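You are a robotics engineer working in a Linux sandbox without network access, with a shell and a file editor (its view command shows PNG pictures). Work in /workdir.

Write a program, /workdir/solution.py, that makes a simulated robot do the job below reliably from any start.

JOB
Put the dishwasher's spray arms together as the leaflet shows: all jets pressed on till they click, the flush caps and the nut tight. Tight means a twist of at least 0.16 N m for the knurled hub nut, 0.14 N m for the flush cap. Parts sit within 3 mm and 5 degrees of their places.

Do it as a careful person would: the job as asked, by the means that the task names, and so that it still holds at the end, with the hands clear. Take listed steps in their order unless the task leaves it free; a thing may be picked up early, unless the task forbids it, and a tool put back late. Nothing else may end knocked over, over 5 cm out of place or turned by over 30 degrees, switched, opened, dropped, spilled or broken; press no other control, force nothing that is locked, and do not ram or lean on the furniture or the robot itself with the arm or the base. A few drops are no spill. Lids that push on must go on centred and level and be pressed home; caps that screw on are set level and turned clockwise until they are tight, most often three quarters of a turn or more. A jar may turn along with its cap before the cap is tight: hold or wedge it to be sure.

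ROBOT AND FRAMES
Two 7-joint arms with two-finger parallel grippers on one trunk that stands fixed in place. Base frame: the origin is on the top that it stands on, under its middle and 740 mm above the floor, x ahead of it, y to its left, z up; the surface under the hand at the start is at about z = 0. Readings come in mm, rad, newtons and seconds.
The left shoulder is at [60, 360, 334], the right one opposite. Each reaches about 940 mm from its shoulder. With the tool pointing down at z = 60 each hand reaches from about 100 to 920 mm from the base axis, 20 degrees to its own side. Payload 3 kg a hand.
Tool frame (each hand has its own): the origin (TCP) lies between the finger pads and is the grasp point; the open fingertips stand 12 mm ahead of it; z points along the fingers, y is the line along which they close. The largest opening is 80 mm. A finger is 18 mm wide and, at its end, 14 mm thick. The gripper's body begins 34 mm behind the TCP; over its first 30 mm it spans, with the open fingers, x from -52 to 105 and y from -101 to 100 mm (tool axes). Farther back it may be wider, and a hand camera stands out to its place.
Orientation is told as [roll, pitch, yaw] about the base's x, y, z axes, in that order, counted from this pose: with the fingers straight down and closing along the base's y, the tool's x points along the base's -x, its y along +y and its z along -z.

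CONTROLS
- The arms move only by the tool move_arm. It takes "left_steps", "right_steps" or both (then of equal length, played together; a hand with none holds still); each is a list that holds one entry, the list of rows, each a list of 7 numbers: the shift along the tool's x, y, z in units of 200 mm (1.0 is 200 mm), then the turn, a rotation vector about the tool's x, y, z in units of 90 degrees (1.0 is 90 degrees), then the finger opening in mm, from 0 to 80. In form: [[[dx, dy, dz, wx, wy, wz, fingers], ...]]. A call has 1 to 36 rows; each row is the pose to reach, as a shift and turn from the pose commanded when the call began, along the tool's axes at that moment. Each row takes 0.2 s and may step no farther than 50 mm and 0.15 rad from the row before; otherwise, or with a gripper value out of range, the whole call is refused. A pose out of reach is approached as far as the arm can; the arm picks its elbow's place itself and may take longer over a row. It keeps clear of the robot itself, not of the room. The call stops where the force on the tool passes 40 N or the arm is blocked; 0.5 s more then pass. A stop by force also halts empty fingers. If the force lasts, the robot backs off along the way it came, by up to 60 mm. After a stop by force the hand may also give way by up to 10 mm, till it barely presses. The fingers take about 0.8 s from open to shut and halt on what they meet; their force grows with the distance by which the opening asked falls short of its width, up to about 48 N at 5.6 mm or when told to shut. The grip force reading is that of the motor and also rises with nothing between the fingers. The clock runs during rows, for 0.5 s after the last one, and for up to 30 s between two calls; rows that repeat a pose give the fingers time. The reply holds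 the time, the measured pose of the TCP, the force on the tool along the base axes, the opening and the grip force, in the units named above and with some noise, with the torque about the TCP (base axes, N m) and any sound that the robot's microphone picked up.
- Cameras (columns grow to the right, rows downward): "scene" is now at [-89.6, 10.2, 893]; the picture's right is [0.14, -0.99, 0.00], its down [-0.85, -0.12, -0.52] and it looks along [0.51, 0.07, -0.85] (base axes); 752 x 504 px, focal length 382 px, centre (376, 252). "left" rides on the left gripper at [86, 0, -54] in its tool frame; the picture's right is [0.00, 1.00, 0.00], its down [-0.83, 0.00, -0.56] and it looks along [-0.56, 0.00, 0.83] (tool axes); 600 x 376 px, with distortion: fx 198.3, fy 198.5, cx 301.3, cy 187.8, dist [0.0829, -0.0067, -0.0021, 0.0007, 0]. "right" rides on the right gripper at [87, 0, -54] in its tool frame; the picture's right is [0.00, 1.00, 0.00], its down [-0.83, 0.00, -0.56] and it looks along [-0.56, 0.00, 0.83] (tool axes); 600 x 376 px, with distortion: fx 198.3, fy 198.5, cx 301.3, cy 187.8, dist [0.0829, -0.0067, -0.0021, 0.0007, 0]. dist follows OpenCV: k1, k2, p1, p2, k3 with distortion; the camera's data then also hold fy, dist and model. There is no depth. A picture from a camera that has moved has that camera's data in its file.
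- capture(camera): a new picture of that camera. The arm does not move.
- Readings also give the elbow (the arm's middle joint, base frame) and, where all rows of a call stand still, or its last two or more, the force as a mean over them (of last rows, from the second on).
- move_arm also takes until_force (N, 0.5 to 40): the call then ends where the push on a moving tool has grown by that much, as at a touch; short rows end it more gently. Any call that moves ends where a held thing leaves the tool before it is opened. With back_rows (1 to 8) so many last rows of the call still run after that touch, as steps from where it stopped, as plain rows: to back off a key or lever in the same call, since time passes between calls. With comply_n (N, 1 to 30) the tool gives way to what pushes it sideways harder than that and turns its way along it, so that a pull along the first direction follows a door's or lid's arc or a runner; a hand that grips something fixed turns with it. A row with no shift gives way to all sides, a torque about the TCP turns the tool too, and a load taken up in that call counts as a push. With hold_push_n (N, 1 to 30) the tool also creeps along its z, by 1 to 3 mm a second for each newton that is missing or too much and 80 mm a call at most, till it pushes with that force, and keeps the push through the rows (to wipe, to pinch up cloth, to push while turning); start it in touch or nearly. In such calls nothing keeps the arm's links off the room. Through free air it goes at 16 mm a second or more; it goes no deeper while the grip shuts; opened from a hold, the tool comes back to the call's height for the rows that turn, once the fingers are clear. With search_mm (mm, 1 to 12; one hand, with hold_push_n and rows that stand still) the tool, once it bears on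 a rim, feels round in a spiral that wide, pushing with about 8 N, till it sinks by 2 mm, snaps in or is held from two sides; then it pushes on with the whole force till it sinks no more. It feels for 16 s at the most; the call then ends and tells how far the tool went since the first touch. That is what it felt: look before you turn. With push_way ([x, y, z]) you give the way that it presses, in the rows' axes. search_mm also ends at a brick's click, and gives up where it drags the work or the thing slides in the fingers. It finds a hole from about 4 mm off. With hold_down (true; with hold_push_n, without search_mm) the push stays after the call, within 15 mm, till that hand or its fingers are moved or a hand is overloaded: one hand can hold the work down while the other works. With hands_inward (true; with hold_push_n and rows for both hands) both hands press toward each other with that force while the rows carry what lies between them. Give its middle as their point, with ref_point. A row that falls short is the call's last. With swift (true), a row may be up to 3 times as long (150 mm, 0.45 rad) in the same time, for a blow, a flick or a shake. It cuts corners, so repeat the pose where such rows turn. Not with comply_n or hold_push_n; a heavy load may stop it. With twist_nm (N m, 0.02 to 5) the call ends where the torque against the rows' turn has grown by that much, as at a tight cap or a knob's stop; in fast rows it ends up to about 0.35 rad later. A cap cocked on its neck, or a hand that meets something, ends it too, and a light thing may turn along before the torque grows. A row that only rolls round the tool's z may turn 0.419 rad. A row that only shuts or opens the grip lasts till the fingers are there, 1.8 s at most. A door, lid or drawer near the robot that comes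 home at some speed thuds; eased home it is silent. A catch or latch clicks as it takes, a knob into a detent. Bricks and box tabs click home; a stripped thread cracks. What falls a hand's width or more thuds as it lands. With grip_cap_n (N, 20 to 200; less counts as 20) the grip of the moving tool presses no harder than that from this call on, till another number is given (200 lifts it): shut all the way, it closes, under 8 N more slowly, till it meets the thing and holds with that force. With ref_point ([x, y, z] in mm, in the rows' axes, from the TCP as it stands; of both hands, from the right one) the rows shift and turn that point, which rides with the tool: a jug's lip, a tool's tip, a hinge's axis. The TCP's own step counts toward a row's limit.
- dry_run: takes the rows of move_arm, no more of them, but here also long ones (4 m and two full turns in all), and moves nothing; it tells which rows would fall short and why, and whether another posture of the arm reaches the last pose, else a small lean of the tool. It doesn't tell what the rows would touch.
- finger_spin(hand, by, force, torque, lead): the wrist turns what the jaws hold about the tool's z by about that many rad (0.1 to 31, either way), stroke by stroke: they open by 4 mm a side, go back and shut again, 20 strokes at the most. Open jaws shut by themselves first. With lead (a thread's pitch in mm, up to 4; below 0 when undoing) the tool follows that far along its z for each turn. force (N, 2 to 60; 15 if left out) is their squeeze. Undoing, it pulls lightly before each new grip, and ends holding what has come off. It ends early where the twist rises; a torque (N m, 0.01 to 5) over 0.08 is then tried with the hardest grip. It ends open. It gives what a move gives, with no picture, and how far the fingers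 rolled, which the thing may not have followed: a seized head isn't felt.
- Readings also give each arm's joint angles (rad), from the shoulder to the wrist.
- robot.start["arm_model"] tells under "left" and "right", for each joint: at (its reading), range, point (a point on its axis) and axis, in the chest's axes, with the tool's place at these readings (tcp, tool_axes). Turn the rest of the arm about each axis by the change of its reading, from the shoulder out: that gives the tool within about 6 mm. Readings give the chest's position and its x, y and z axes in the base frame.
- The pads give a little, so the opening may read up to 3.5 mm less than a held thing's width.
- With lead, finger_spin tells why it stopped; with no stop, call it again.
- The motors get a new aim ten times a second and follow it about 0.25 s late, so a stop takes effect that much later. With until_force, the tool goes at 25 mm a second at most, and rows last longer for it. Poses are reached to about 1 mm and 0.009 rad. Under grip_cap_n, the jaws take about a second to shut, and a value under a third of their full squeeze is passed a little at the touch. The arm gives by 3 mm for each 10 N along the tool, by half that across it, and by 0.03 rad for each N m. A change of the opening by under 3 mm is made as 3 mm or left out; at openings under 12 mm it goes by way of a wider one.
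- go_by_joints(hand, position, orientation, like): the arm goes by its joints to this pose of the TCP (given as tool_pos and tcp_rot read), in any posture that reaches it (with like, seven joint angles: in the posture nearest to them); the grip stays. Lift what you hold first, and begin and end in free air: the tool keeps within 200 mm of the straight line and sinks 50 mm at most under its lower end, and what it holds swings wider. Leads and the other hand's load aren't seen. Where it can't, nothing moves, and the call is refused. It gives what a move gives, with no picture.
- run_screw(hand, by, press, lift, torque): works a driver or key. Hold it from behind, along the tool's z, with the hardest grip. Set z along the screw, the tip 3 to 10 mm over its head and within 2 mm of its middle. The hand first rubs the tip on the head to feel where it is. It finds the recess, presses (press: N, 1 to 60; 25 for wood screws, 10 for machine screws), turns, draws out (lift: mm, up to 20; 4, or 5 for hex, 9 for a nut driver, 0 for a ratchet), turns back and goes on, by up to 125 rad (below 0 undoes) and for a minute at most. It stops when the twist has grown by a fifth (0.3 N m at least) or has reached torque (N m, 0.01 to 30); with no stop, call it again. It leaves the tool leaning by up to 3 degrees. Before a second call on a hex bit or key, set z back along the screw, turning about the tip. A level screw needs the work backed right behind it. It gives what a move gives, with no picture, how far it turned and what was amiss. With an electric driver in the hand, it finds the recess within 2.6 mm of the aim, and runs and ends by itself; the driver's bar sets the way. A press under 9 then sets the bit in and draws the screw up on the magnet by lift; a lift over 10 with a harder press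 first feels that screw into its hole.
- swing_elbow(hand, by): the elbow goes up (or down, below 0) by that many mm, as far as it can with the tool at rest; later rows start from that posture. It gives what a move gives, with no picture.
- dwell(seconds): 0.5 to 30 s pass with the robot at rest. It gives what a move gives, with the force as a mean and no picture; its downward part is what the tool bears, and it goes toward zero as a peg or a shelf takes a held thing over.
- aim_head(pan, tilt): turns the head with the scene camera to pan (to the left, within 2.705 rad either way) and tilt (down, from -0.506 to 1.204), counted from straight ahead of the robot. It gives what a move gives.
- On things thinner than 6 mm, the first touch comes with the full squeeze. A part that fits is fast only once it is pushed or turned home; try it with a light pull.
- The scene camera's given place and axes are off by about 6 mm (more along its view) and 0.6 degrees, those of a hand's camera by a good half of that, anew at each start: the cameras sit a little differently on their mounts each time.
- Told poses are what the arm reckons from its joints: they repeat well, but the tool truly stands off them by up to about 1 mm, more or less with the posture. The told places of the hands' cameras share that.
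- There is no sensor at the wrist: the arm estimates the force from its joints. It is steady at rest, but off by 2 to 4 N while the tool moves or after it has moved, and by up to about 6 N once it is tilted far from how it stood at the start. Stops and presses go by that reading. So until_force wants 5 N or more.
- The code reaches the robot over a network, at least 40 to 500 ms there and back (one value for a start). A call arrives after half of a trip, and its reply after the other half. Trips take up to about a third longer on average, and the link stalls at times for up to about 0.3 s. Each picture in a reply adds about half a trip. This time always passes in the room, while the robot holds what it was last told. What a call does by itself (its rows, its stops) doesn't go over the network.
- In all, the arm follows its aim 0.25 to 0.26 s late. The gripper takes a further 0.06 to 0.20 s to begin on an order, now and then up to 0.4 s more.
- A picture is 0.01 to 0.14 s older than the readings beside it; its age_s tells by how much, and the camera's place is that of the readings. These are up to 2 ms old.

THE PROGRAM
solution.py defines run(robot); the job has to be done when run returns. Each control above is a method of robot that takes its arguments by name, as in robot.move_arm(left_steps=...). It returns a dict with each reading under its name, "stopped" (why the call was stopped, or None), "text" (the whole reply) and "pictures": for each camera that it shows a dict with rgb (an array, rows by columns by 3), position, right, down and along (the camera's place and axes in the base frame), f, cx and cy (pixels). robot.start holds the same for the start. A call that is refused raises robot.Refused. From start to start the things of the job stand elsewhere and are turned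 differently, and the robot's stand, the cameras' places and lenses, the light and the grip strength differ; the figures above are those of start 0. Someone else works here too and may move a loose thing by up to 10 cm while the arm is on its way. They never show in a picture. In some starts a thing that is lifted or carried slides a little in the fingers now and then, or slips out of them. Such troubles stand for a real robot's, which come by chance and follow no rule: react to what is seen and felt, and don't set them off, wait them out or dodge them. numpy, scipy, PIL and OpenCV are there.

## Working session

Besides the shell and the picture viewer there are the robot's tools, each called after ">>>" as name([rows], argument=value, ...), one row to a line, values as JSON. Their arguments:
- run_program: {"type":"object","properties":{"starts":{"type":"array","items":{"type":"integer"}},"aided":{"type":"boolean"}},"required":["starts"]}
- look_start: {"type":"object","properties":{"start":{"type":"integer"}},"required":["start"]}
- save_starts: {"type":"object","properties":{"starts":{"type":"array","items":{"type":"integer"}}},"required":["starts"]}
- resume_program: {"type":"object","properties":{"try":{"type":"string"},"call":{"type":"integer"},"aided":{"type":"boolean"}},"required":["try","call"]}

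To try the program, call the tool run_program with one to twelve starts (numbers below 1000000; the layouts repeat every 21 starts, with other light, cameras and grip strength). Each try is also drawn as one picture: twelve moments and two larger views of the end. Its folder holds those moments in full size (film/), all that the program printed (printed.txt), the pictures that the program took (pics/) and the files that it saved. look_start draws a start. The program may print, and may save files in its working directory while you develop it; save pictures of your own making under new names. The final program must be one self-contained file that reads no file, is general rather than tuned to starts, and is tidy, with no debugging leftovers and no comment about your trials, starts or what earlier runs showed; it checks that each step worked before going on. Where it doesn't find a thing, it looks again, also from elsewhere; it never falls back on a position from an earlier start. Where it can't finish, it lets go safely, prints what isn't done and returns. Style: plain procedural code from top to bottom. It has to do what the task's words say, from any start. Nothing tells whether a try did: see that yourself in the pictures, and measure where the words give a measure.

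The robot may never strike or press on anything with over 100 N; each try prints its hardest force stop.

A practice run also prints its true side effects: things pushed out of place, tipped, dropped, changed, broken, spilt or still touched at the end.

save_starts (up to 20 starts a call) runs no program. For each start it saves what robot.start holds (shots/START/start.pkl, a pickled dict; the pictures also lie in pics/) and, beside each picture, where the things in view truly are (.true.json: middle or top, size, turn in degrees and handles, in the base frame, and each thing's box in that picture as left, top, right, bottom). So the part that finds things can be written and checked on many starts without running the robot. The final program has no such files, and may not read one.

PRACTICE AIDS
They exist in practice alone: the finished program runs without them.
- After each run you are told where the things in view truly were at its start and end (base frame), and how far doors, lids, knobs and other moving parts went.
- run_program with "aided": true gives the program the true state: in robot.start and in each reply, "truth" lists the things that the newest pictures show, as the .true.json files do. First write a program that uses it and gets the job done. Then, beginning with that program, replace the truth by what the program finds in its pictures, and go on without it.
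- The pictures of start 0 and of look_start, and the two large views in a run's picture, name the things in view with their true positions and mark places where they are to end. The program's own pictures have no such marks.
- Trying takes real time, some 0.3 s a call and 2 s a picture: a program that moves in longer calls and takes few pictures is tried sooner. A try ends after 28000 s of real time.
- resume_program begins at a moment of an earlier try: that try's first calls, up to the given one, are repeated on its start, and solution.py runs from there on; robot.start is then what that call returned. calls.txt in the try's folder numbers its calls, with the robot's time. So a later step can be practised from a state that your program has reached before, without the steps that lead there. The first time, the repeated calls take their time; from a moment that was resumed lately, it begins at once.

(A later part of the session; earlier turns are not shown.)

```bash
cd /workdir && for s in 1 2 3 8 15; do echo "== $s"; grep -A3 "check_load" runs/014_start$s/printed.txt | grep "lower\|EVENT" | cut -c1-150 | awk '{$1=$1};1' | head -40; done
```

```text
== 1
[ 84.5 #53] lower left [ 448.14 -120.53 46.4 ] [0. 0. 0.] -> 1.00 p=[ 448.7 -120.5 47.4] F=[-1.0, -0.7, 0.2] Tz=-0.01 w=19.9 gf=45.4
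[ 89.0 #57] lower left [ 448.14 -120.53 37.4 ] [0. 0. 0.] -> 0.90 p=[ 447.8 -121. 38.3] F=[-1.7, 0.5, 2.3] Tz=0.11 w=19.9 gf=44.7
[ 91.9 #60] EVENT {'heard': 'snap'} [448.3, -121.1, 36.2] [-6.1, 5.9, 17.5] 19.9
[ 125.4 #79] lower left [448.96 -78.6 46.8 ] [0. 0. 0.] -> 0.00 p=[448.9 -78.5 46.8] F=[0.3, 0.1, 0.3] Tz=0.08 w=19.9 gf=45.2
[ 127.2 #80] lower left [448.96 -78.6 37.8 ] [0. 0. 0.] -> 1.10 p=[449.1 -79.2 38.9] F=[-1.2, 0.6, 1.0] Tz=-0.19 w=19.9 gf=45.1
[ 130.9 #84] EVENT {'heard': 'snap'} [449.5, -79.2, 35.8] [-6.8, 4.7, 17.5] 19.9
[ 158.8 #103] lower left [449.52 -36.84 51. ] [0. 0. 0.] -> -0.50 p=[449.4 -36.3 50.5] F=[-2.0, 0.7, -0.6] Tz=-0.12 w=19.4 gf=44.9
[ 165.6 #109] lower left [449.52 -36.84 42. ] [0. 0. 0.] -> -0.20 p=[448.9 -36.7 41.8] F=[-0.9, -0.5, 0.3] Tz=0.01 w=19.4 gf=45.0
[ 167.5 #111] EVENT {'heard': 'snap'} [449.1, -37.1, 39.4] [-5.0, 2.6, 12.4] 19.4
[ 197.7 #130] lower left [451.98 103.12 46.5 ] [0. 0. 0.] -> 0.30 p=[452.4 103.2 46.8] F=[-1.4, 0.6, 0.6] Tz=0.0 w=19.9 gf=45.0
[ 203.7 #135] lower left [451.98 103.12 37.5 ] [0. 0. 0.] -> 0.30 p=[452.2 103.2 37.8] F=[-1.2, 0.1, 2.2] Tz=-0.02 w=19.9 gf=44.6
[ 205.6 #137] EVENT {'heard': 'snap'} [452.1, 103.1, 35.6] [-1.5, 1.5, 12.1] 19.9
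[ 249.6 #172] lower left [452.59 144.17 46.6 ] [0. 0. 0.] -> 0.40 p=[452.6 143.6 47. ] F=[-0.6, 0.5, 0.9] Tz=-0.21 w=19.8 gf=44.5
[ 253.6 #175] lower left [452.59 144.17 37.6 ] [0. 0. 0.] -> 1.00 p=[452.8 144.4 38.6] F=[-1.5, 0.8, 0.5] Tz=0.01 w=19.8 gf=45.0
[ 258.3 #180] EVENT {'heard': 'snap'} [452.9, 144.3, 35.6] [-10.3, 1.5, 25.9] 19.8
[ 285.1 #200] lower left [453.54 186.74 45.9 ] [0. 0. 0.] -> 0.20 p=[454.2 187.1 46.1] F=[-1.9, 0.7, 1.0] Tz=-0.08 w=19.8 gf=45.5
[ 288.1 #202] lower left [453.54 186.74 36.9 ] [0. 0. 0.] -> 0.80 p=[453.6 186.3 37.7] F=[-0.3, 0.9, 1.7] Tz=-0.04 w=19.8 gf=44.9
[ 291.9 #206] EVENT {'heard': 'snap'} [453.8, 186.3, 35.6] [-3.5, 1.9, 21.2] 19.8
[ 321.9 #229] lower right [ 448.51 -175.66 46.39] [-0. 0. 0.] -> -0.40 p=[ 448.8 -174.9 46. ] F=[-1.2, -1.4, 1.3] Tz=-0.1 w=30.8 gf=45.2
[ 324.8 #231] lower right [ 448.51 -175.66 39.39] [-0. 0. 0.] -> 0.00 p=[ 447.8 -176.2 39.4] F=[-2.7, -0.1, 4.1] Tz=-0.05 w=30.8 gf=44.8
[ 482.9 #328] lower left [452.36 241.48 46.5 ] [-0. 0. 0.] -> 0.60 p=[452.1 240.5 47.1] F=[0.1, 0.7, 1.2] Tz=0.01 w=30.8 gf=44.9
[ 486.3 #331] lower left [452.36 241.48 39.5 ] [-0. 0. 0.] -> 0.10 p=[451.8 241.4 39.6] F=[-1.7, -0.1, 0.7] Tz=-0.09 w=30.8 gf=45.2
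[ 625.2 #421] lower right [447.63 33.01 64.99] [-0. 0. 0.] -> 0.20 p=[446.2 33.8 65.2] F=[1.0, -0.5, 0.8] Tz=-0.04 w=34.0 gf=18.5
[ 629.9 #425] lower right [447.63 33.01 41.49] [-0. 0. 0.] -> 19.60 p=[447.4 32.8 61.1] F=[-1.1, -0.4, 3.1] Tz=-0.08 w=34.0 gf=18.6
[ 633.9 #426] EVENT {'stopped': 'stopped in row 2 (right hand): it sank and bears again, or is held from two sides; the commanded pose is now the mea
[ 670.7 #450] lower right [446.73 33.29 72.39] [-0.01 0. 0. ] -> 0.70 p=[446.7 33.1 73.1] F=[1.5, -1.0, -3.3] Tz=0.02 w=39.5 gf=44.8
[ 673.9 #451] lower right [446.73 33.29 51.89] [-0.01 0. 0. ] -> 0.10 p=[446.8 32.6 52. ] F=[-1.5, -2.1, 1.4] Tz=-0.06 w=39.5 gf=45.1
[ 705.8 #472] lower right [446.91 33.79 64.89] [-0. 0. 0.] -> 0.20 p=[447.3 33.4 65.1] F=[-0.6, -2.2, 2.1] Tz=0.06 w=29.1 gf=16.9
[ 708.8 #475] lower right [446.91 33.79 61.39] [-0. 0. 0.] -> -0.60 p=[446.7 33.8 60.8] F=[-0.8, -0.7, -0.4] Tz=0.05 w=29.1 gf=16.8
[ 740.6 #496] lower right [446.85 34.02 89.29] [-0. 0. 0.] -> -0.40 p=[446.9 34.5 88.9] F=[0.8, 0.2, -0.4] Tz=0.11 w=33.1 gf=45.1
[ 747.4 #502] lower right [446.85 34.02 78.79] [-0. 0. 0.] -> 0.80 p=[446.7 33.8 79.6] F=[0.6, 0.0, 0.1] Tz=0.04 w=33.1 gf=45.3
== 2
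[ 73.5 #51] lower left [ 438.06 -136.69 46.93] [0. 0. 0.] -> 1.00 p=[ 438.4 -136.4 47.9] F=[-0.2, -0.7, -0.2] Tz=0.01 w=20.0 gf=37.4
[ 78.6 #56] lower left [ 438.06 -136.69 37.93] [0. 0. 0.] -> 0.50 p=[ 438.3 -137.2 38.4] F=[0.3, -0.5, 1.3] Tz=0.0 w=20.0 gf=36.8
[ 83.6 #62] EVENT {'heard': 'snap'} [438.3, -137.7, 35.8] [-5.1, 4.8, 23.2] 20.0
[ 115.9 #90] lower left [437.11 -93.12 46.63] [0. 0. 0.] -> 0.50 p=[437.2 -92.9 47.1] F=[-0.3, -0.5, -1.2] Tz=0.05 w=20.0 gf=37.4
[ 117.8 #91] lower left [437.11 -93.12 37.63] [0. 0. 0.] -> 0.30 p=[437.4 -93.8 37.9] F=[0.8, 0.1, 0.5] Tz=-0.08 w=20.0 gf=37.0
[ 123.5 #98] EVENT {'heard': 'snap'} [437.4, -94.1, 35.2] [-5.7, 4.8, 27.1] 20.0
[ 150.1 #118] lower left [437.19 -49.71 46.53] [0. 0. 0.] -> 0.10 p=[437.2 -49.2 46.6] F=[0.8, -0.2, 0.2] Tz=0.03 w=20.0 gf=36.8
[ 156.1 #123] lower left [437.19 -49.71 37.53] [0. 0. 0.] -> 0.10 p=[437.7 -50. 37.6] F=[0.3, -0.6, 1.2] Tz=-0.09 w=20.0 gf=37.2
[ 160.1 #128] EVENT {'heard': 'snap'} [437.6, -50.4, 35.3] [-5.1, 3.3, 23.6] 20.0
[ 188.2 #150] lower left [436.45 92.95 51.53] [0. 0. 0.] -> -0.30 p=[436.4 93.6 51.2] F=[0.0, 0.2, -0.8] Tz=-0.09 w=19.5 gf=36.7
[ 191.6 #153] lower left [436.45 92.95 42.53] [0. 0. 0.] -> 0.40 p=[436.6 93. 42.9] F=[-1.2, -3.2, 0.1] Tz=-0.01 w=19.5 gf=36.8
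[ 194.8 #157] EVENT {'heard': 'snap'} [436.5, 92.7, 40.3] [-6.6, -0.4, 21.8] 19.5
[ 229.6 #188] lower left [435.41 136.64 46.93] [0. 0. 0.] -> 0.30 p=[435.6 136. 47.2] F=[0.1, 0.2, -1.0] Tz=0.01 w=19.8 gf=37.1
[ 235.2 #193] lower left [435.41 136.64 37.93] [0. 0. 0.] -> 0.40 p=[435. 136.7 38.3] F=[0.6, -0.9, 1.3] Tz=-0.11 w=19.8 gf=37.1
[ 237.7 #196] EVENT {'heard': 'snap'} [434.9, 136.5, 35.8] [-6.0, 0.8, 17.0] 19.8
[ 261.6 #218] lower left [434.24 180.65 46.53] [0. 0. 0.] -> 0.80 p=[435.6 180.2 47.3] F=[0.1, -0.9, 0.3] Tz=-0.12 w=20.0 gf=37.0
[ 267.7 #224] lower left [434.24 180.65 37.53] [0. 0. 0.] -> 1.10 p=[434.4 181.1 38.6] F=[0.5, -2.3, -0.2] Tz=-0.16 w=20.0 gf=37.1
[ 269.3 #226] EVENT {'heard': 'snap'} [434.1, 180.6, 35.2] [-1.0, -0.7, 12.6] 20.0
[ 302.1 #253] lower right [ 438.45 -179.88 45.94] [0. 0. 0.] -> 0.30 p=[ 439.4 -180.7 46.2] F=[0.5, -0.6, 1.5] Tz=0.1 w=30.8 gf=36.9
[ 305.5 #256] lower right [ 438.45 -179.88 38.94] [0. 0. 0.] -> 0.60 p=[ 438.5 -180.4 39.5] F=[1.1, -0.9, 0.1] Tz=0.11 w=30.8 gf=37.3
[ 453.9 #357] lower left [432.49 237.27 46.03] [0. 0. 0.] -> -0.30 p=[433.4 236.3 45.7] F=[-0.1, 0.0, -0.5] Tz=0.02 w=31.0 gf=36.6
[ 457.2 #360] lower left [432.49 237.27 39.03] [0. 0. 0.] -> 1.90 p=[432.2 236.8 40.9] F=[0.8, 0.1, -0.2] Tz=0.04 w=31.0 gf=37.2
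[ 960.3 #746] lower right [430.28 30.33 64.14] [0. 0. 0.] -> -0.60 p=[430.7 30.3 63.5] F=[0.9, -0.8, 1.5] Tz=0.25 w=34.0 gf=20.0
[ 966.4 #752] lower right [430.28 30.33 40.64] [0. 0. 0.] -> 19.80 p=[430.4 30.4 60.4] F=[0.8, -2.1, 1.6] Tz=0.25 w=34.0 gf=20.3
[ 970.8 #753] EVENT {'stopped': 'stopped in row 2 (right hand): it sank and bears again, or is held from two sides; the commanded pose is now the mea
[ 1001.0 #777] lower right [431.7 31.2 72.64] [0.04 0. 0. ] -> -0.10 p=[431.8 31. 72.5] F=[0.2, -0.8, -0.9] Tz=0.21 w=39.5 gf=36.7
[ 1005.3 #779] lower right [431.7 31.2 52.14] [0.04 0. 0. ] -> 0.60 p=[431.5 31.1 52.7] F=[0.5, -1.5, -0.2] Tz=0.32 w=39.5 gf=36.8
[ 1037.4 #804] lower right [432.17 31.56 64.04] [0. 0. 0.] -> 0.10 p=[432.3 31.2 64.1] F=[1.3, -0.6, 1.8] Tz=0.26 w=29.0 gf=17.4
[ 1041.8 #809] lower right [432.17 31.56 60.54] [0. 0. 0.] -> -0.30 p=[432.7 31.7 60.2] F=[1.5, -0.2, 1.0] Tz=0.2 w=29.0 gf=17.1
[ 1069.1 #831] lower right [431.32 31.76 86.64] [0. 0. 0.] -> 0.50 p=[431.8 31.1 87.1] F=[0.9, -0.7, 1.4] Tz=0.29 w=33.2 gf=37.4
[ 1075.3 #837] lower right [431.32 31.76 76.14] [0. 0. 0.] -> 5.70 p=[431.2 31. 81.8] F=[0.4, -0.7, 2.8] Tz=0.21 w=33.2 gf=36.8
[ 1077.8 #838] EVENT {'stopped': 'stopped in row 2 (right hand): it sank and bears again, or is held from two sides; the commanded pose is now the mea
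== 3
[ 68.3 #50] lower left [477.99 -20.24 46.79] [0. 0. 0.] -> 0.30 p=[478.3 -19.4 47.1] F=[0.2, 2.0, 0.5] Tz=0.06 w=20.0 gf=36.1
[ 73.3 #55] lower left [477.99 -20.24 37.79] [0. 0. 0.] -> 0.30 p=[478. -20.7 38.1] F=[0.1, 0.5, 1.4] Tz=0.01 w=20.0 gf=35.7
[ 77.8 #61] EVENT {'heard': 'snap'} [479.1, -21.3, 36.3] [-5.8, 5.7, 24.1] 20.0
[ 103.3 #79] lower left [479.28 22.05 46.89] [0. 0. 0.] -> 0.30 p=[480. 21.5 47.2] F=[0.0, 0.3, 0.2] Tz=0.16 w=20.0 gf=35.6
[ 107.9 #84] lower left [479.28 22.05 37.89] [0. 0. 0.] -> 0.90 p=[479.1 21.6 38.8] F=[-0.9, 0.0, 0.5] Tz=-0.08 w=20.0 gf=36.2
[ 114.0 #92] EVENT {'heard': 'snap'} [479.8, 21.4, 35.8] [-9.6, 7.3, 29.7] 20.0
[ 143.9 #114] lower left [481.61 64.4 46.09] [0. 0. 0.] -> 0.30 p=[482. 64.7 46.4] F=[1.5, 0.2, 1.5] Tz=0.08 w=19.8 gf=36.0
[ 148.6 #119] lower left [481.61 64.4 37.09] [0. 0. 0.] -> 0.80 p=[482. 64.3 37.9] F=[0.9, 0.0, 2.2] Tz=-0.07 w=19.8 gf=35.7
[ 151.6 #123] EVENT {'heard': 'snap'} [482.2, 63.9, 36.1] [-3.6, 2.7, 22.9] 19.8
[ 179.0 #147] lower left [485.06 205.61 45.19] [0. 0. 0.] -> -0.10 p=[485.5 205.8 45.1] F=[-2.0, -2.3, 1.5] Tz=0.03 w=20.0 gf=35.9
[ 181.3 #149] lower left [485.06 205.61 36.19] [0. 0. 0.] -> 0.40 p=[484.5 205.6 36.6] F=[-1.2, -1.0, 0.9] Tz=-0.12 w=20.0 gf=35.5
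[ 184.4 #153] EVENT {'heard': 'snap'} [484.9, 205.4, 34.7] [-5.9, 1.9, 21.4] 20.0
[ 207.5 #174] lower left [485.97 247.2 50.99] [0. 0. 0.] -> -0.40 p=[486.6 247.9 50.6] F=[-1.3, 1.2, 1.3] Tz=0.08 w=19.6 gf=36.3
[ 212.1 #179] lower left [485.97 247.2 41.99] [0. 0. 0.] -> 0.60 p=[486.2 246.9 42.6] F=[-0.8, -1.0, 0.2] Tz=0.09 w=19.6 gf=36.1
[ 212.9 #180] EVENT {'heard': 'snap'} [486.0, 247.0, 39.9] [-3.0, -0.2, 7.2] 19.6
[ 237.3 #201] lower left [487.51 290.23 46.49] [0. 0. 0.] -> 0.50 p=[487.3 290.2 47. ] F=[-0.4, 1.9, 1.4] Tz=0.09 w=20.0 gf=36.0
[ 238.8 #202] lower left [487.51 290.23 37.49] [0. 0. 0.] -> 0.30 p=[487.6 289.6 37.8] F=[0.9, 0.0, 5.2] Tz=0.08 w=20.0 gf=35.8
[ 241.9 #206] EVENT {'heard': 'snap'} [487.5, 289.6, 36.0] [-2.6, 0.9, 26.5] 20.0
[ 271.7 #231] lower right [474.4 -71.59 45.57] [-0. 0. 0.] -> -0.40 p=[474.3 -71.8 45.2] F=[0.5, -1.2, 0.8] Tz=0.07 w=30.6 gf=35.8
[ 273.0 #232] lower right [474.4 -71.59 38.57] [-0. 0. 0.] -> 0.40 p=[474.7 -72.2 39. ] F=[-0.2, -1.3, -0.2] Tz=0.01 w=30.6 gf=35.5
[ 412.4 #329] lower left [488.53 345.16 46.19] [-0. 0. 0.] -> 0.20 p=[488.7 344.8 46.4] F=[1.9, 0.8, 2.2] Tz=-0.07 w=31.1 gf=35.9
[ 414.6 #331] lower left [488.53 345.16 39.19] [-0. 0. 0.] -> 0.00 p=[488.4 345.4 39.2] F=[1.2, 0.6, 1.9] Tz=0.04 w=31.1 gf=35.8
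[ 542.0 #428] lower right [483.09 138.12 64.67] [-0. 0. 0.] -> -0.40 p=[483.7 138. 64.3] F=[0.6, 1.8, 2.6] Tz=0.15 w=33.4 gf=23.8
[ 546.2 #432] lower right [483.09 138.12 41.17] [-0. 0. 0.] -> 19.50 p=[483.5 138.1 60.7] F=[-0.3, 0.4, 2.2] Tz=-0.15 w=33.8 gf=22.2
[ 550.1 #433] EVENT {'stopped': 'stopped in row 2 (right hand): it sank and bears again, or is held from two sides; the commanded pose is now the mea
[ 579.8 #455] lower right [483.83 139.26 73.77] [-0.04 0. 0. ] -> 0.30 p=[484.2 139.6 74.1] F=[1.2, 0.4, -0.5] Tz=0.01 w=39.6 gf=35.7
[ 584.9 #460] lower right [483.83 139.26 53.27] [-0.04 0. 0. ] -> 16.40 p=[484.2 139. 69.7] F=[-1.6, -0.6, 0.2] Tz=-0.18 w=39.6 gf=36.0
[ 587.8 #461] EVENT {'stopped': 'stopped in row 2 (right hand): it sank and bears again, or is held from two sides; the commanded pose is now the mea
[ 633.4 #498] lower right [483.99 140.18 64.67] [-0. 0. 0.] -> 0.10 p=[484.1 140.3 64.8] F=[-0.7, -0.6, 1.8] Tz=-0.08 w=29.0 gf=17.7
[ 634.4 #499] lower right [483.99 140.18 61.17] [-0. 0. 0.] -> 0.50 p=[484.3 140. 61.7] F=[0.7, 0.8, 2.7] Tz=-0.08 w=29.0 gf=17.4
[ 663.4 #523] lower right [484.41 140.41 86.17] [-0. 0. 0.] -> 0.10 p=[484.5 140.4 86.3] F=[-0.1, 0.5, 1.6] Tz=-0.14 w=33.1 gf=36.5
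[ 666.1 #525] lower right [484.41 140.41 75.67] [-0. 0. 0.] -> 6.70 p=[484.1 140. 82.4] F=[-2.2, 0.1, 1.3] Tz=-0.05 w=33.1 gf=35.7
[ 669.1 #526] EVENT {'stopped': 'stopped in row 2 (right hand): it sank and bears again, or is held from two sides; the commanded pose is now the mea
== 8
[ 77.3 #48] lower left [ 434.37 -191.85 51.37] [0. 0. 0.] -> 0.20 p=[ 435.7 -191.8 51.6] F=[-1.0, -2.2, 1.1] Tz=-0.35 w=19.3 gf=45.3
[ 80.3 #50] lower left [ 434.37 -191.85 42.37] [0. 0. 0.] -> 0.40 p=[ 434. -191.8 42.8] F=[0.0, -0.4, 1.1] Tz=-0.13 w=19.3 gf=45.1
[ 86.8 #57] EVENT {'heard': 'snap'} [434.5, -192.5, 40.3] [-6.7, 7.3, 25.9] 19.3
[ 118.6 #78] lower left [ 436.26 -149.31 46.27] [0. 0. 0.] -> -0.20 p=[ 437.5 -149.7 46.1] F=[0.4, -2.8, 0.5] Tz=-0.1 w=19.9 gf=45.3
[ 122.2 #81] lower left [ 436.26 -149.31 37.27] [0. 0. 0.] -> 0.30 p=[ 436.4 -149.2 37.6] F=[-0.1, -1.1, 1.3] Tz=-0.08 w=19.9 gf=45.3
[ 126.9 #86] EVENT {'heard': 'snap'} [436.6, -149.6, 35.6] [-4.3, 4.8, 21.3] 19.9
[ 156.6 #106] lower left [ 439.14 -107.54 46.67] [0. 0. 0.] -> -0.90 p=[ 439.8 -107.1 45.8] F=[-0.4, -1.9, -0.5] Tz=-0.02 w=19.9 gf=44.7
[ 163.3 #112] lower left [ 439.14 -107.54 37.67] [0. 0. 0.] -> 0.50 p=[ 439.5 -107.8 38.2] F=[-1.5, -1.5, 2.1] Tz=-0.06 w=19.9 gf=45.3
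[ 169.9 #119] EVENT {'heard': 'snap'} [439.6, -107.9, 35.4] [-8.9, 5.5, 29.2] 19.9
== 15
[ 82.0 #50] lower left [ 431.56 -135.34 46.44] [0. 0. 0.] -> 0.50 p=[ 432.1 -134.9 46.9] F=[0.7, -0.8, 0.5] Tz=0.04 w=19.7 gf=40.3
[ 87.8 #55] lower left [ 431.56 -135.34 37.44] [0. 0. 0.] -> 0.20 p=[ 432.2 -135.4 37.6] F=[0.9, 0.1, 0.6] Tz=0.06 w=19.7 gf=41.3
[ 92.5 #60] EVENT {'heard': 'snap'} [432.5, -136.1, 35.0] [-5.0, 5.4, 20.7] 19.7
[ 122.2 #79] lower left [436.53 -93.22 46.44] [0. 0. 0.] -> -0.30 p=[436.6 -92.6 46.1] F=[0.9, 0.1, -0.5] Tz=-0.02 w=19.9 gf=41.0
[ 127.5 #84] lower left [436.53 -93.22 37.44] [0. 0. 0.] -> 0.10 p=[436.5 -93.4 37.5] F=[1.6, -0.4, 0.9] Tz=-0.04 w=19.9 gf=41.4
[ 132.9 #90] EVENT {'heard': 'snap'} [436.5, -93.6, 35.3] [-3.4, 6.9, 23.8] 19.9
[ 162.6 #109] lower left [439.26 -50.58 46.84] [0. 0. 0.] -> -0.30 p=[440.5 -49.9 46.5] F=[1.2, -0.1, 0.3] Tz=0.14 w=19.9 gf=40.4
[ 167.9 #114] lower left [439.26 -50.58 37.84] [0. 0. 0.] -> 0.00 p=[439.6 -50.2 37.8] F=[0.3, -2.3, -0.3] Tz=0.04 w=19.9 gf=40.7
[ 169.8 #116] EVENT {'heard': 'snap'} [439.3, -50.5, 35.7] [-0.2, -0.4, 11.8] 19.9
[ 196.8 #135] lower left [451.71 91.22 46.94] [0. 0. 0.] -> -0.30 p=[452. 91.8 46.6] F=[-0.1, 0.1, -0.4] Tz=0.08 w=19.9 gf=41.1
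[ 202.5 #140] lower left [451.71 91.22 37.94] [0. 0. 0.] -> 0.20 p=[452.1 90.8 38.1] F=[-0.6, -0.3, 0.4] Tz=0.04 w=19.9 gf=40.7
[ 206.2 #144] EVENT {'heard': 'snap'} [452.3, 90.7, 35.8] [-2.5, -1.6, 19.5] 19.9
```

```bash
cd /workdir && for s in 1 2 3; do echo "== $s"; grep -B1 "feel_top" runs/014_start$s/printed.txt | grep -v "^--" | cut -c1-170 | awk '{$1=$1};1' | grep feel_top; done; grep -n "=====\|^[a-z]" runs/014_start2/printed.txt | cut -c1-200 | head -60
```

```text
== 1
[ 332.9 #236] feel_top right [ 447.66 -174.2 38. ] 18 -> 0.99 p=[ 448.5 -174.9 51. ] F=[0.2, -1.2, 4.7] Tz=0.01 w=17.7 gf=0.1
[ 419.1 #289] feel_top right [ 447.4 -174.69 34. ] 18 -> 0.99 p=[ 447.8 -175.1 47. ] F=[-2.0, 0.1, 3.5] Tz=-0.02 w=17.5 gf=0.0
[ 495.7 #337] feel_top left [452.07 241.6 38. ] 18 -> 1.00 p=[452.5 241.2 51. ] F=[-1.5, 1.2, 1.3] Tz=-0.12 w=17.7 gf=0.1
[ 589.6 #399] feel_top left [451.11 241.67 34. ] 18 -> 1.30 p=[451.4 241.9 47.3] F=[-2.1, 1.1, 0.1] Tz=-0.06 w=17.7 gf=0.1
[ 643.7 #432] feel_top right [447.25 33.02 32. ] 18 -> 0.69 p=[447.8 33.8 44.7] F=[-0.7, -1.1, 0.9] Tz=-0.01 w=18.1 gf=0.0
[ 683.0 #457] feel_top right [447.69 33.7 48. ] 18 -> 0.69 p=[448. 33.7 60.7] F=[-2.1, -3.4, 0.8] Tz=-0.05 w=17.7 gf=0.1
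[ 717.0 #480] feel_top right [446.92 34.18 52. ] 18 -> 0.39 p=[447.4 34.7 64.4] F=[0.9, -1.1, -0.3] Tz=-0.03 w=18.1 gf=0.1
[ 754.6 #507] feel_top right [447.42 34.59 74. ] 18 -> 0.39 p=[447.2 34.5 86.4] F=[-0.3, -0.3, -0.5] Tz=-0.06 w=18.1 gf=0.0
== 2
[ 313.0 #261] feel_top right [ 438.47 -178.98 38. ] 18 -> -0.56 p=[ 438.3 -178.7 49.4] F=[1.1, 0.2, 1.8] Tz=0.18 w=17.8 gf=0.1
[ 399.7 #321] feel_top right [ 438.07 -178.84 34. ] 18 -> -0.36 p=[ 438.2 -178.4 45.6] F=[0.1, -0.7, 1.2] Tz=0.17 w=18.0 gf=0.0
[ 465.6 #366] feel_top left [432.31 237.42 38. ] 18 -> 1.63 p=[432.8 237.4 51.6] F=[0.3, -1.5, 0.7] Tz=-0.06 w=18.0 gf=0.0
[ 543.6 #421] feel_top left [431.9 237.6 34. ] 18 -> 1.53 p=[431.9 237.3 47.5] F=[-0.2, 0.9, 0.4] Tz=0.06 w=18.2 gf=0.1
[ 592.7 #459] feel_top left [431.12 237.13 34. ] 18 -> 1.63 p=[431. 236.4 47.6] F=[-0.2, -0.6, -0.3] Tz=-0.01 w=18.5 gf=0.1
[ 649.8 #504] feel_top left [431.17 237.32 34. ] 18 -> 1.63 p=[431.3 236.9 47.6] F=[0.6, 0.5, 0.3] Tz=0.0 w=18.0 gf=0.0
[ 704.1 #548] feel_top left [430.62 237.77 34. ] 18 -> 1.53 p=[430.8 237.6 47.5] F=[0.6, 0.3, -0.3] Tz=-0.1 w=18.0 gf=0.2
[ 753.4 #584] feel_top left [428.39 237.6 34. ] 18 -> 1.83 p=[428.4 237.2 47.8] F=[0.3, -0.7, 0.3] Tz=-0.11 w=18.2 gf=0.1
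[ 806.3 #626] feel_top left [427.84 237.53 34. ] 18 -> 1.53 p=[428.3 237.8 47.5] F=[1.3, 0.0, 0.5] Tz=-0.1 w=18.2 gf=0.0
[ 857.9 #667] feel_top left [424.5 237.77 34. ] 18 -> 1.63 p=[424.9 237.5 47.6] F=[0.8, -0.6, 0.3] Tz=-0.06 w=18.0 gf=0.2
[ 911.1 #708] feel_top left [422.46 237.71 34. ] 18 -> 1.43 p=[423. 237.6 47.4] F=[0.8, -0.9, -0.6] Tz=-0.03 w=18.0 gf=0.1
[ 979.4 #759] feel_top right [431.21 30.8 32. ] 18 -> -0.56 p=[430.9 30.8 43.4] F=[0.9, -1.7, 2.3] Tz=0.31 w=18.0 gf=0.2
[ 1013.7 #785] feel_top right [431.42 31.69 48. ] 18 -> -0.76 p=[431.7 31.3 59.2] F=[1.2, -1.3, 1.4] Tz=0.24 w=17.8 gf=0.1
[ 1048.5 #814] feel_top right [431.48 31.44 52. ] 18 -> -0.46 p=[431.3 31.7 63.5] F=[0.2, -0.5, 2.6] Tz=0.23 w=18.0 gf=0.0
[ 1086.2 #844] feel_top right [431.7 31.82 74. ] 18 -> -0.46 p=[431.4 31.6 85.5] F=[1.3, 0.3, 2.8] Tz=0.23 w=18.2 gf=0.1
== 3
[ 280.5 #237] feel_top right [475.34 -70.01 38. ] 18 -> -0.13 p=[475.8 -70. 49.9] F=[1.6, 0.9, -0.2] Tz=0.09 w=17.7 gf=0.0
[ 359.9 #294] feel_top right [475.16 -70.27 34. ] 18 -> -0.13 p=[476.2 -70.2 45.9] F=[0.0, 2.1, 0.5] Tz=-0.12 w=17.7 gf=0.0
[ 422.9 #337] feel_top left [488.09 345.13 38. ] 18 -> 1.39 p=[488.1 345.7 51.4] F=[-0.6, 1.7, 1.8] Tz=-0.11 w=17.9 gf=0.1
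[ 500.8 #396] feel_top left [488.39 345.41 34. ] 18 -> 1.19 p=[488.7 345.2 47.2] F=[-0.9, 1.7, 2.1] Tz=-0.04 w=17.9 gf=0.1
[ 560.4 #440] feel_top right [483.95 138.78 32. ] 18 -> -0.33 p=[484.5 138.6 43.7] F=[-0.3, 0.4, 1.8] Tz=-0.02 w=17.9 gf=0.1
[ 597.0 #469] feel_top right [484.14 140.11 48. ] 18 -> 2.07 p=[484.3 140.3 62.1] F=[0.6, 1.2, 3.8] Tz=-0.21 w=17.7 gf=0.1
[ 604.0 #474] feel_top right [484.35 140.29 48. ] 18 -> 1.87 p=[484.3 140.1 61.9] F=[-0.6, 0.4, 1.6] Tz=-0.1 w=17.7 gf=0.4
[ 610.9 #479] feel_top right [484.37 140.16 48. ] 18 -> -0.03 p=[484.6 139.8 60. ] F=[0.1, -1.4, 2.0] Tz=-0.06 w=17.7 gf=0.0
[ 641.7 #504] feel_top right [484.53 140.45 52. ] 18 -> -0.13 p=[484.6 141.3 63.9] F=[1.8, 0.4, 2.0] Tz=-0.08 w=18.2 gf=0.5
[ 675.9 #532] feel_top right [484.21 140.22 74. ] 18 -> -0.33 p=[484.2 140.8 85.7] F=[-0.9, -1.5, 3.3] Tz=0.1 w=18.2 gf=0.0
1:[    0.0 #0] ===== calibrate the right camera (cpu 1)
5:[   24.0 #19] ===== calibrate the left camera (cpu 3)
9:[   48.1 #36] ===== press on the blue jet at -154 mm (cpu 5)
30:[   86.5 #66] ===== press on the blue jet at -112 mm (cpu 6)
33:press on the blue jet at -112 mm: the blue jet is no longer where it was seen
54:[  127.5 #102] ===== press on the blue jet at -70 mm (cpu 7)
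75:[  163.4 #132] ===== press on the blue jet at 70 mm (cpu 8)
96:[  197.6 #161] ===== press on the blue jet at 112 mm (cpu 9)
118:[  241.0 #200] ===== press on the blue jet at 154 mm (cpu 10)
139:[  272.6 #230] ===== put on the right flush cap (cpu 11)
159:[  314.0 #262] ===== tighten the right flush cap (cpu 12)
182:[  402.9 #324] ===== put on the left flush cap (cpu 13)
214:[  466.6 #367] ===== tighten the left flush cap (cpu 14)
236:tighten the left flush cap: it is stuck 1.5 mm over its seat
253:tighten the left flush cap: it is stuck 1.6 mm over its seat
270:tighten the left flush cap: it is stuck 1.6 mm over its seat
287:tighten the left flush cap: it is stuck 1.5 mm over its seat
304:tighten the left flush cap: it is stuck 1.8 mm over its seat
321:tighten the left flush cap: it is stuck 1.5 mm over its seat
338:tighten the left flush cap: it is stuck 1.6 mm over its seat
356:[  915.0 #711] ===== put on the hub seal (cpu 18)
367:put on the hub seal: the grip missed the hub seal
389:[  980.4 #760] ===== put on the rinse arm (cpu 19)
407:[ 1014.6 #786] ===== put on the washer (cpu 20)
427:[ 1049.6 #815] ===== put on the hub nut (cpu 21)
449:[ 1087.0 #845] ===== tighten the hub nut (cpu 22)
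454:tighten the hub nut: the right hand did not get to [430.  32. 110.]: out of reach
460:tighten the hub nut: the right hand did not get to [430.  32. 110.]: out of reach
466:tighten the hub nut: the right hand did not get to [430.  32. 110.]: out of reach
472:tighten the hub nut: the right hand did not get to [429.  32. 110.]: out of reach
478:tighten the hub nut: the right hand did not get to [429.  32. 110.]: out of reach
484:tighten the hub nut: the right hand did not get to [429.  32. 110.]: out of reach
490:tighten the hub nut: the right hand did not get to [429.  32. 110.]: out of reach
496:tighten the hub nut: the right hand did not get to [429.  32. 110.]: out of reach
498:[ 1265.3 #944] ===== clear the hands (cpu 23)
```

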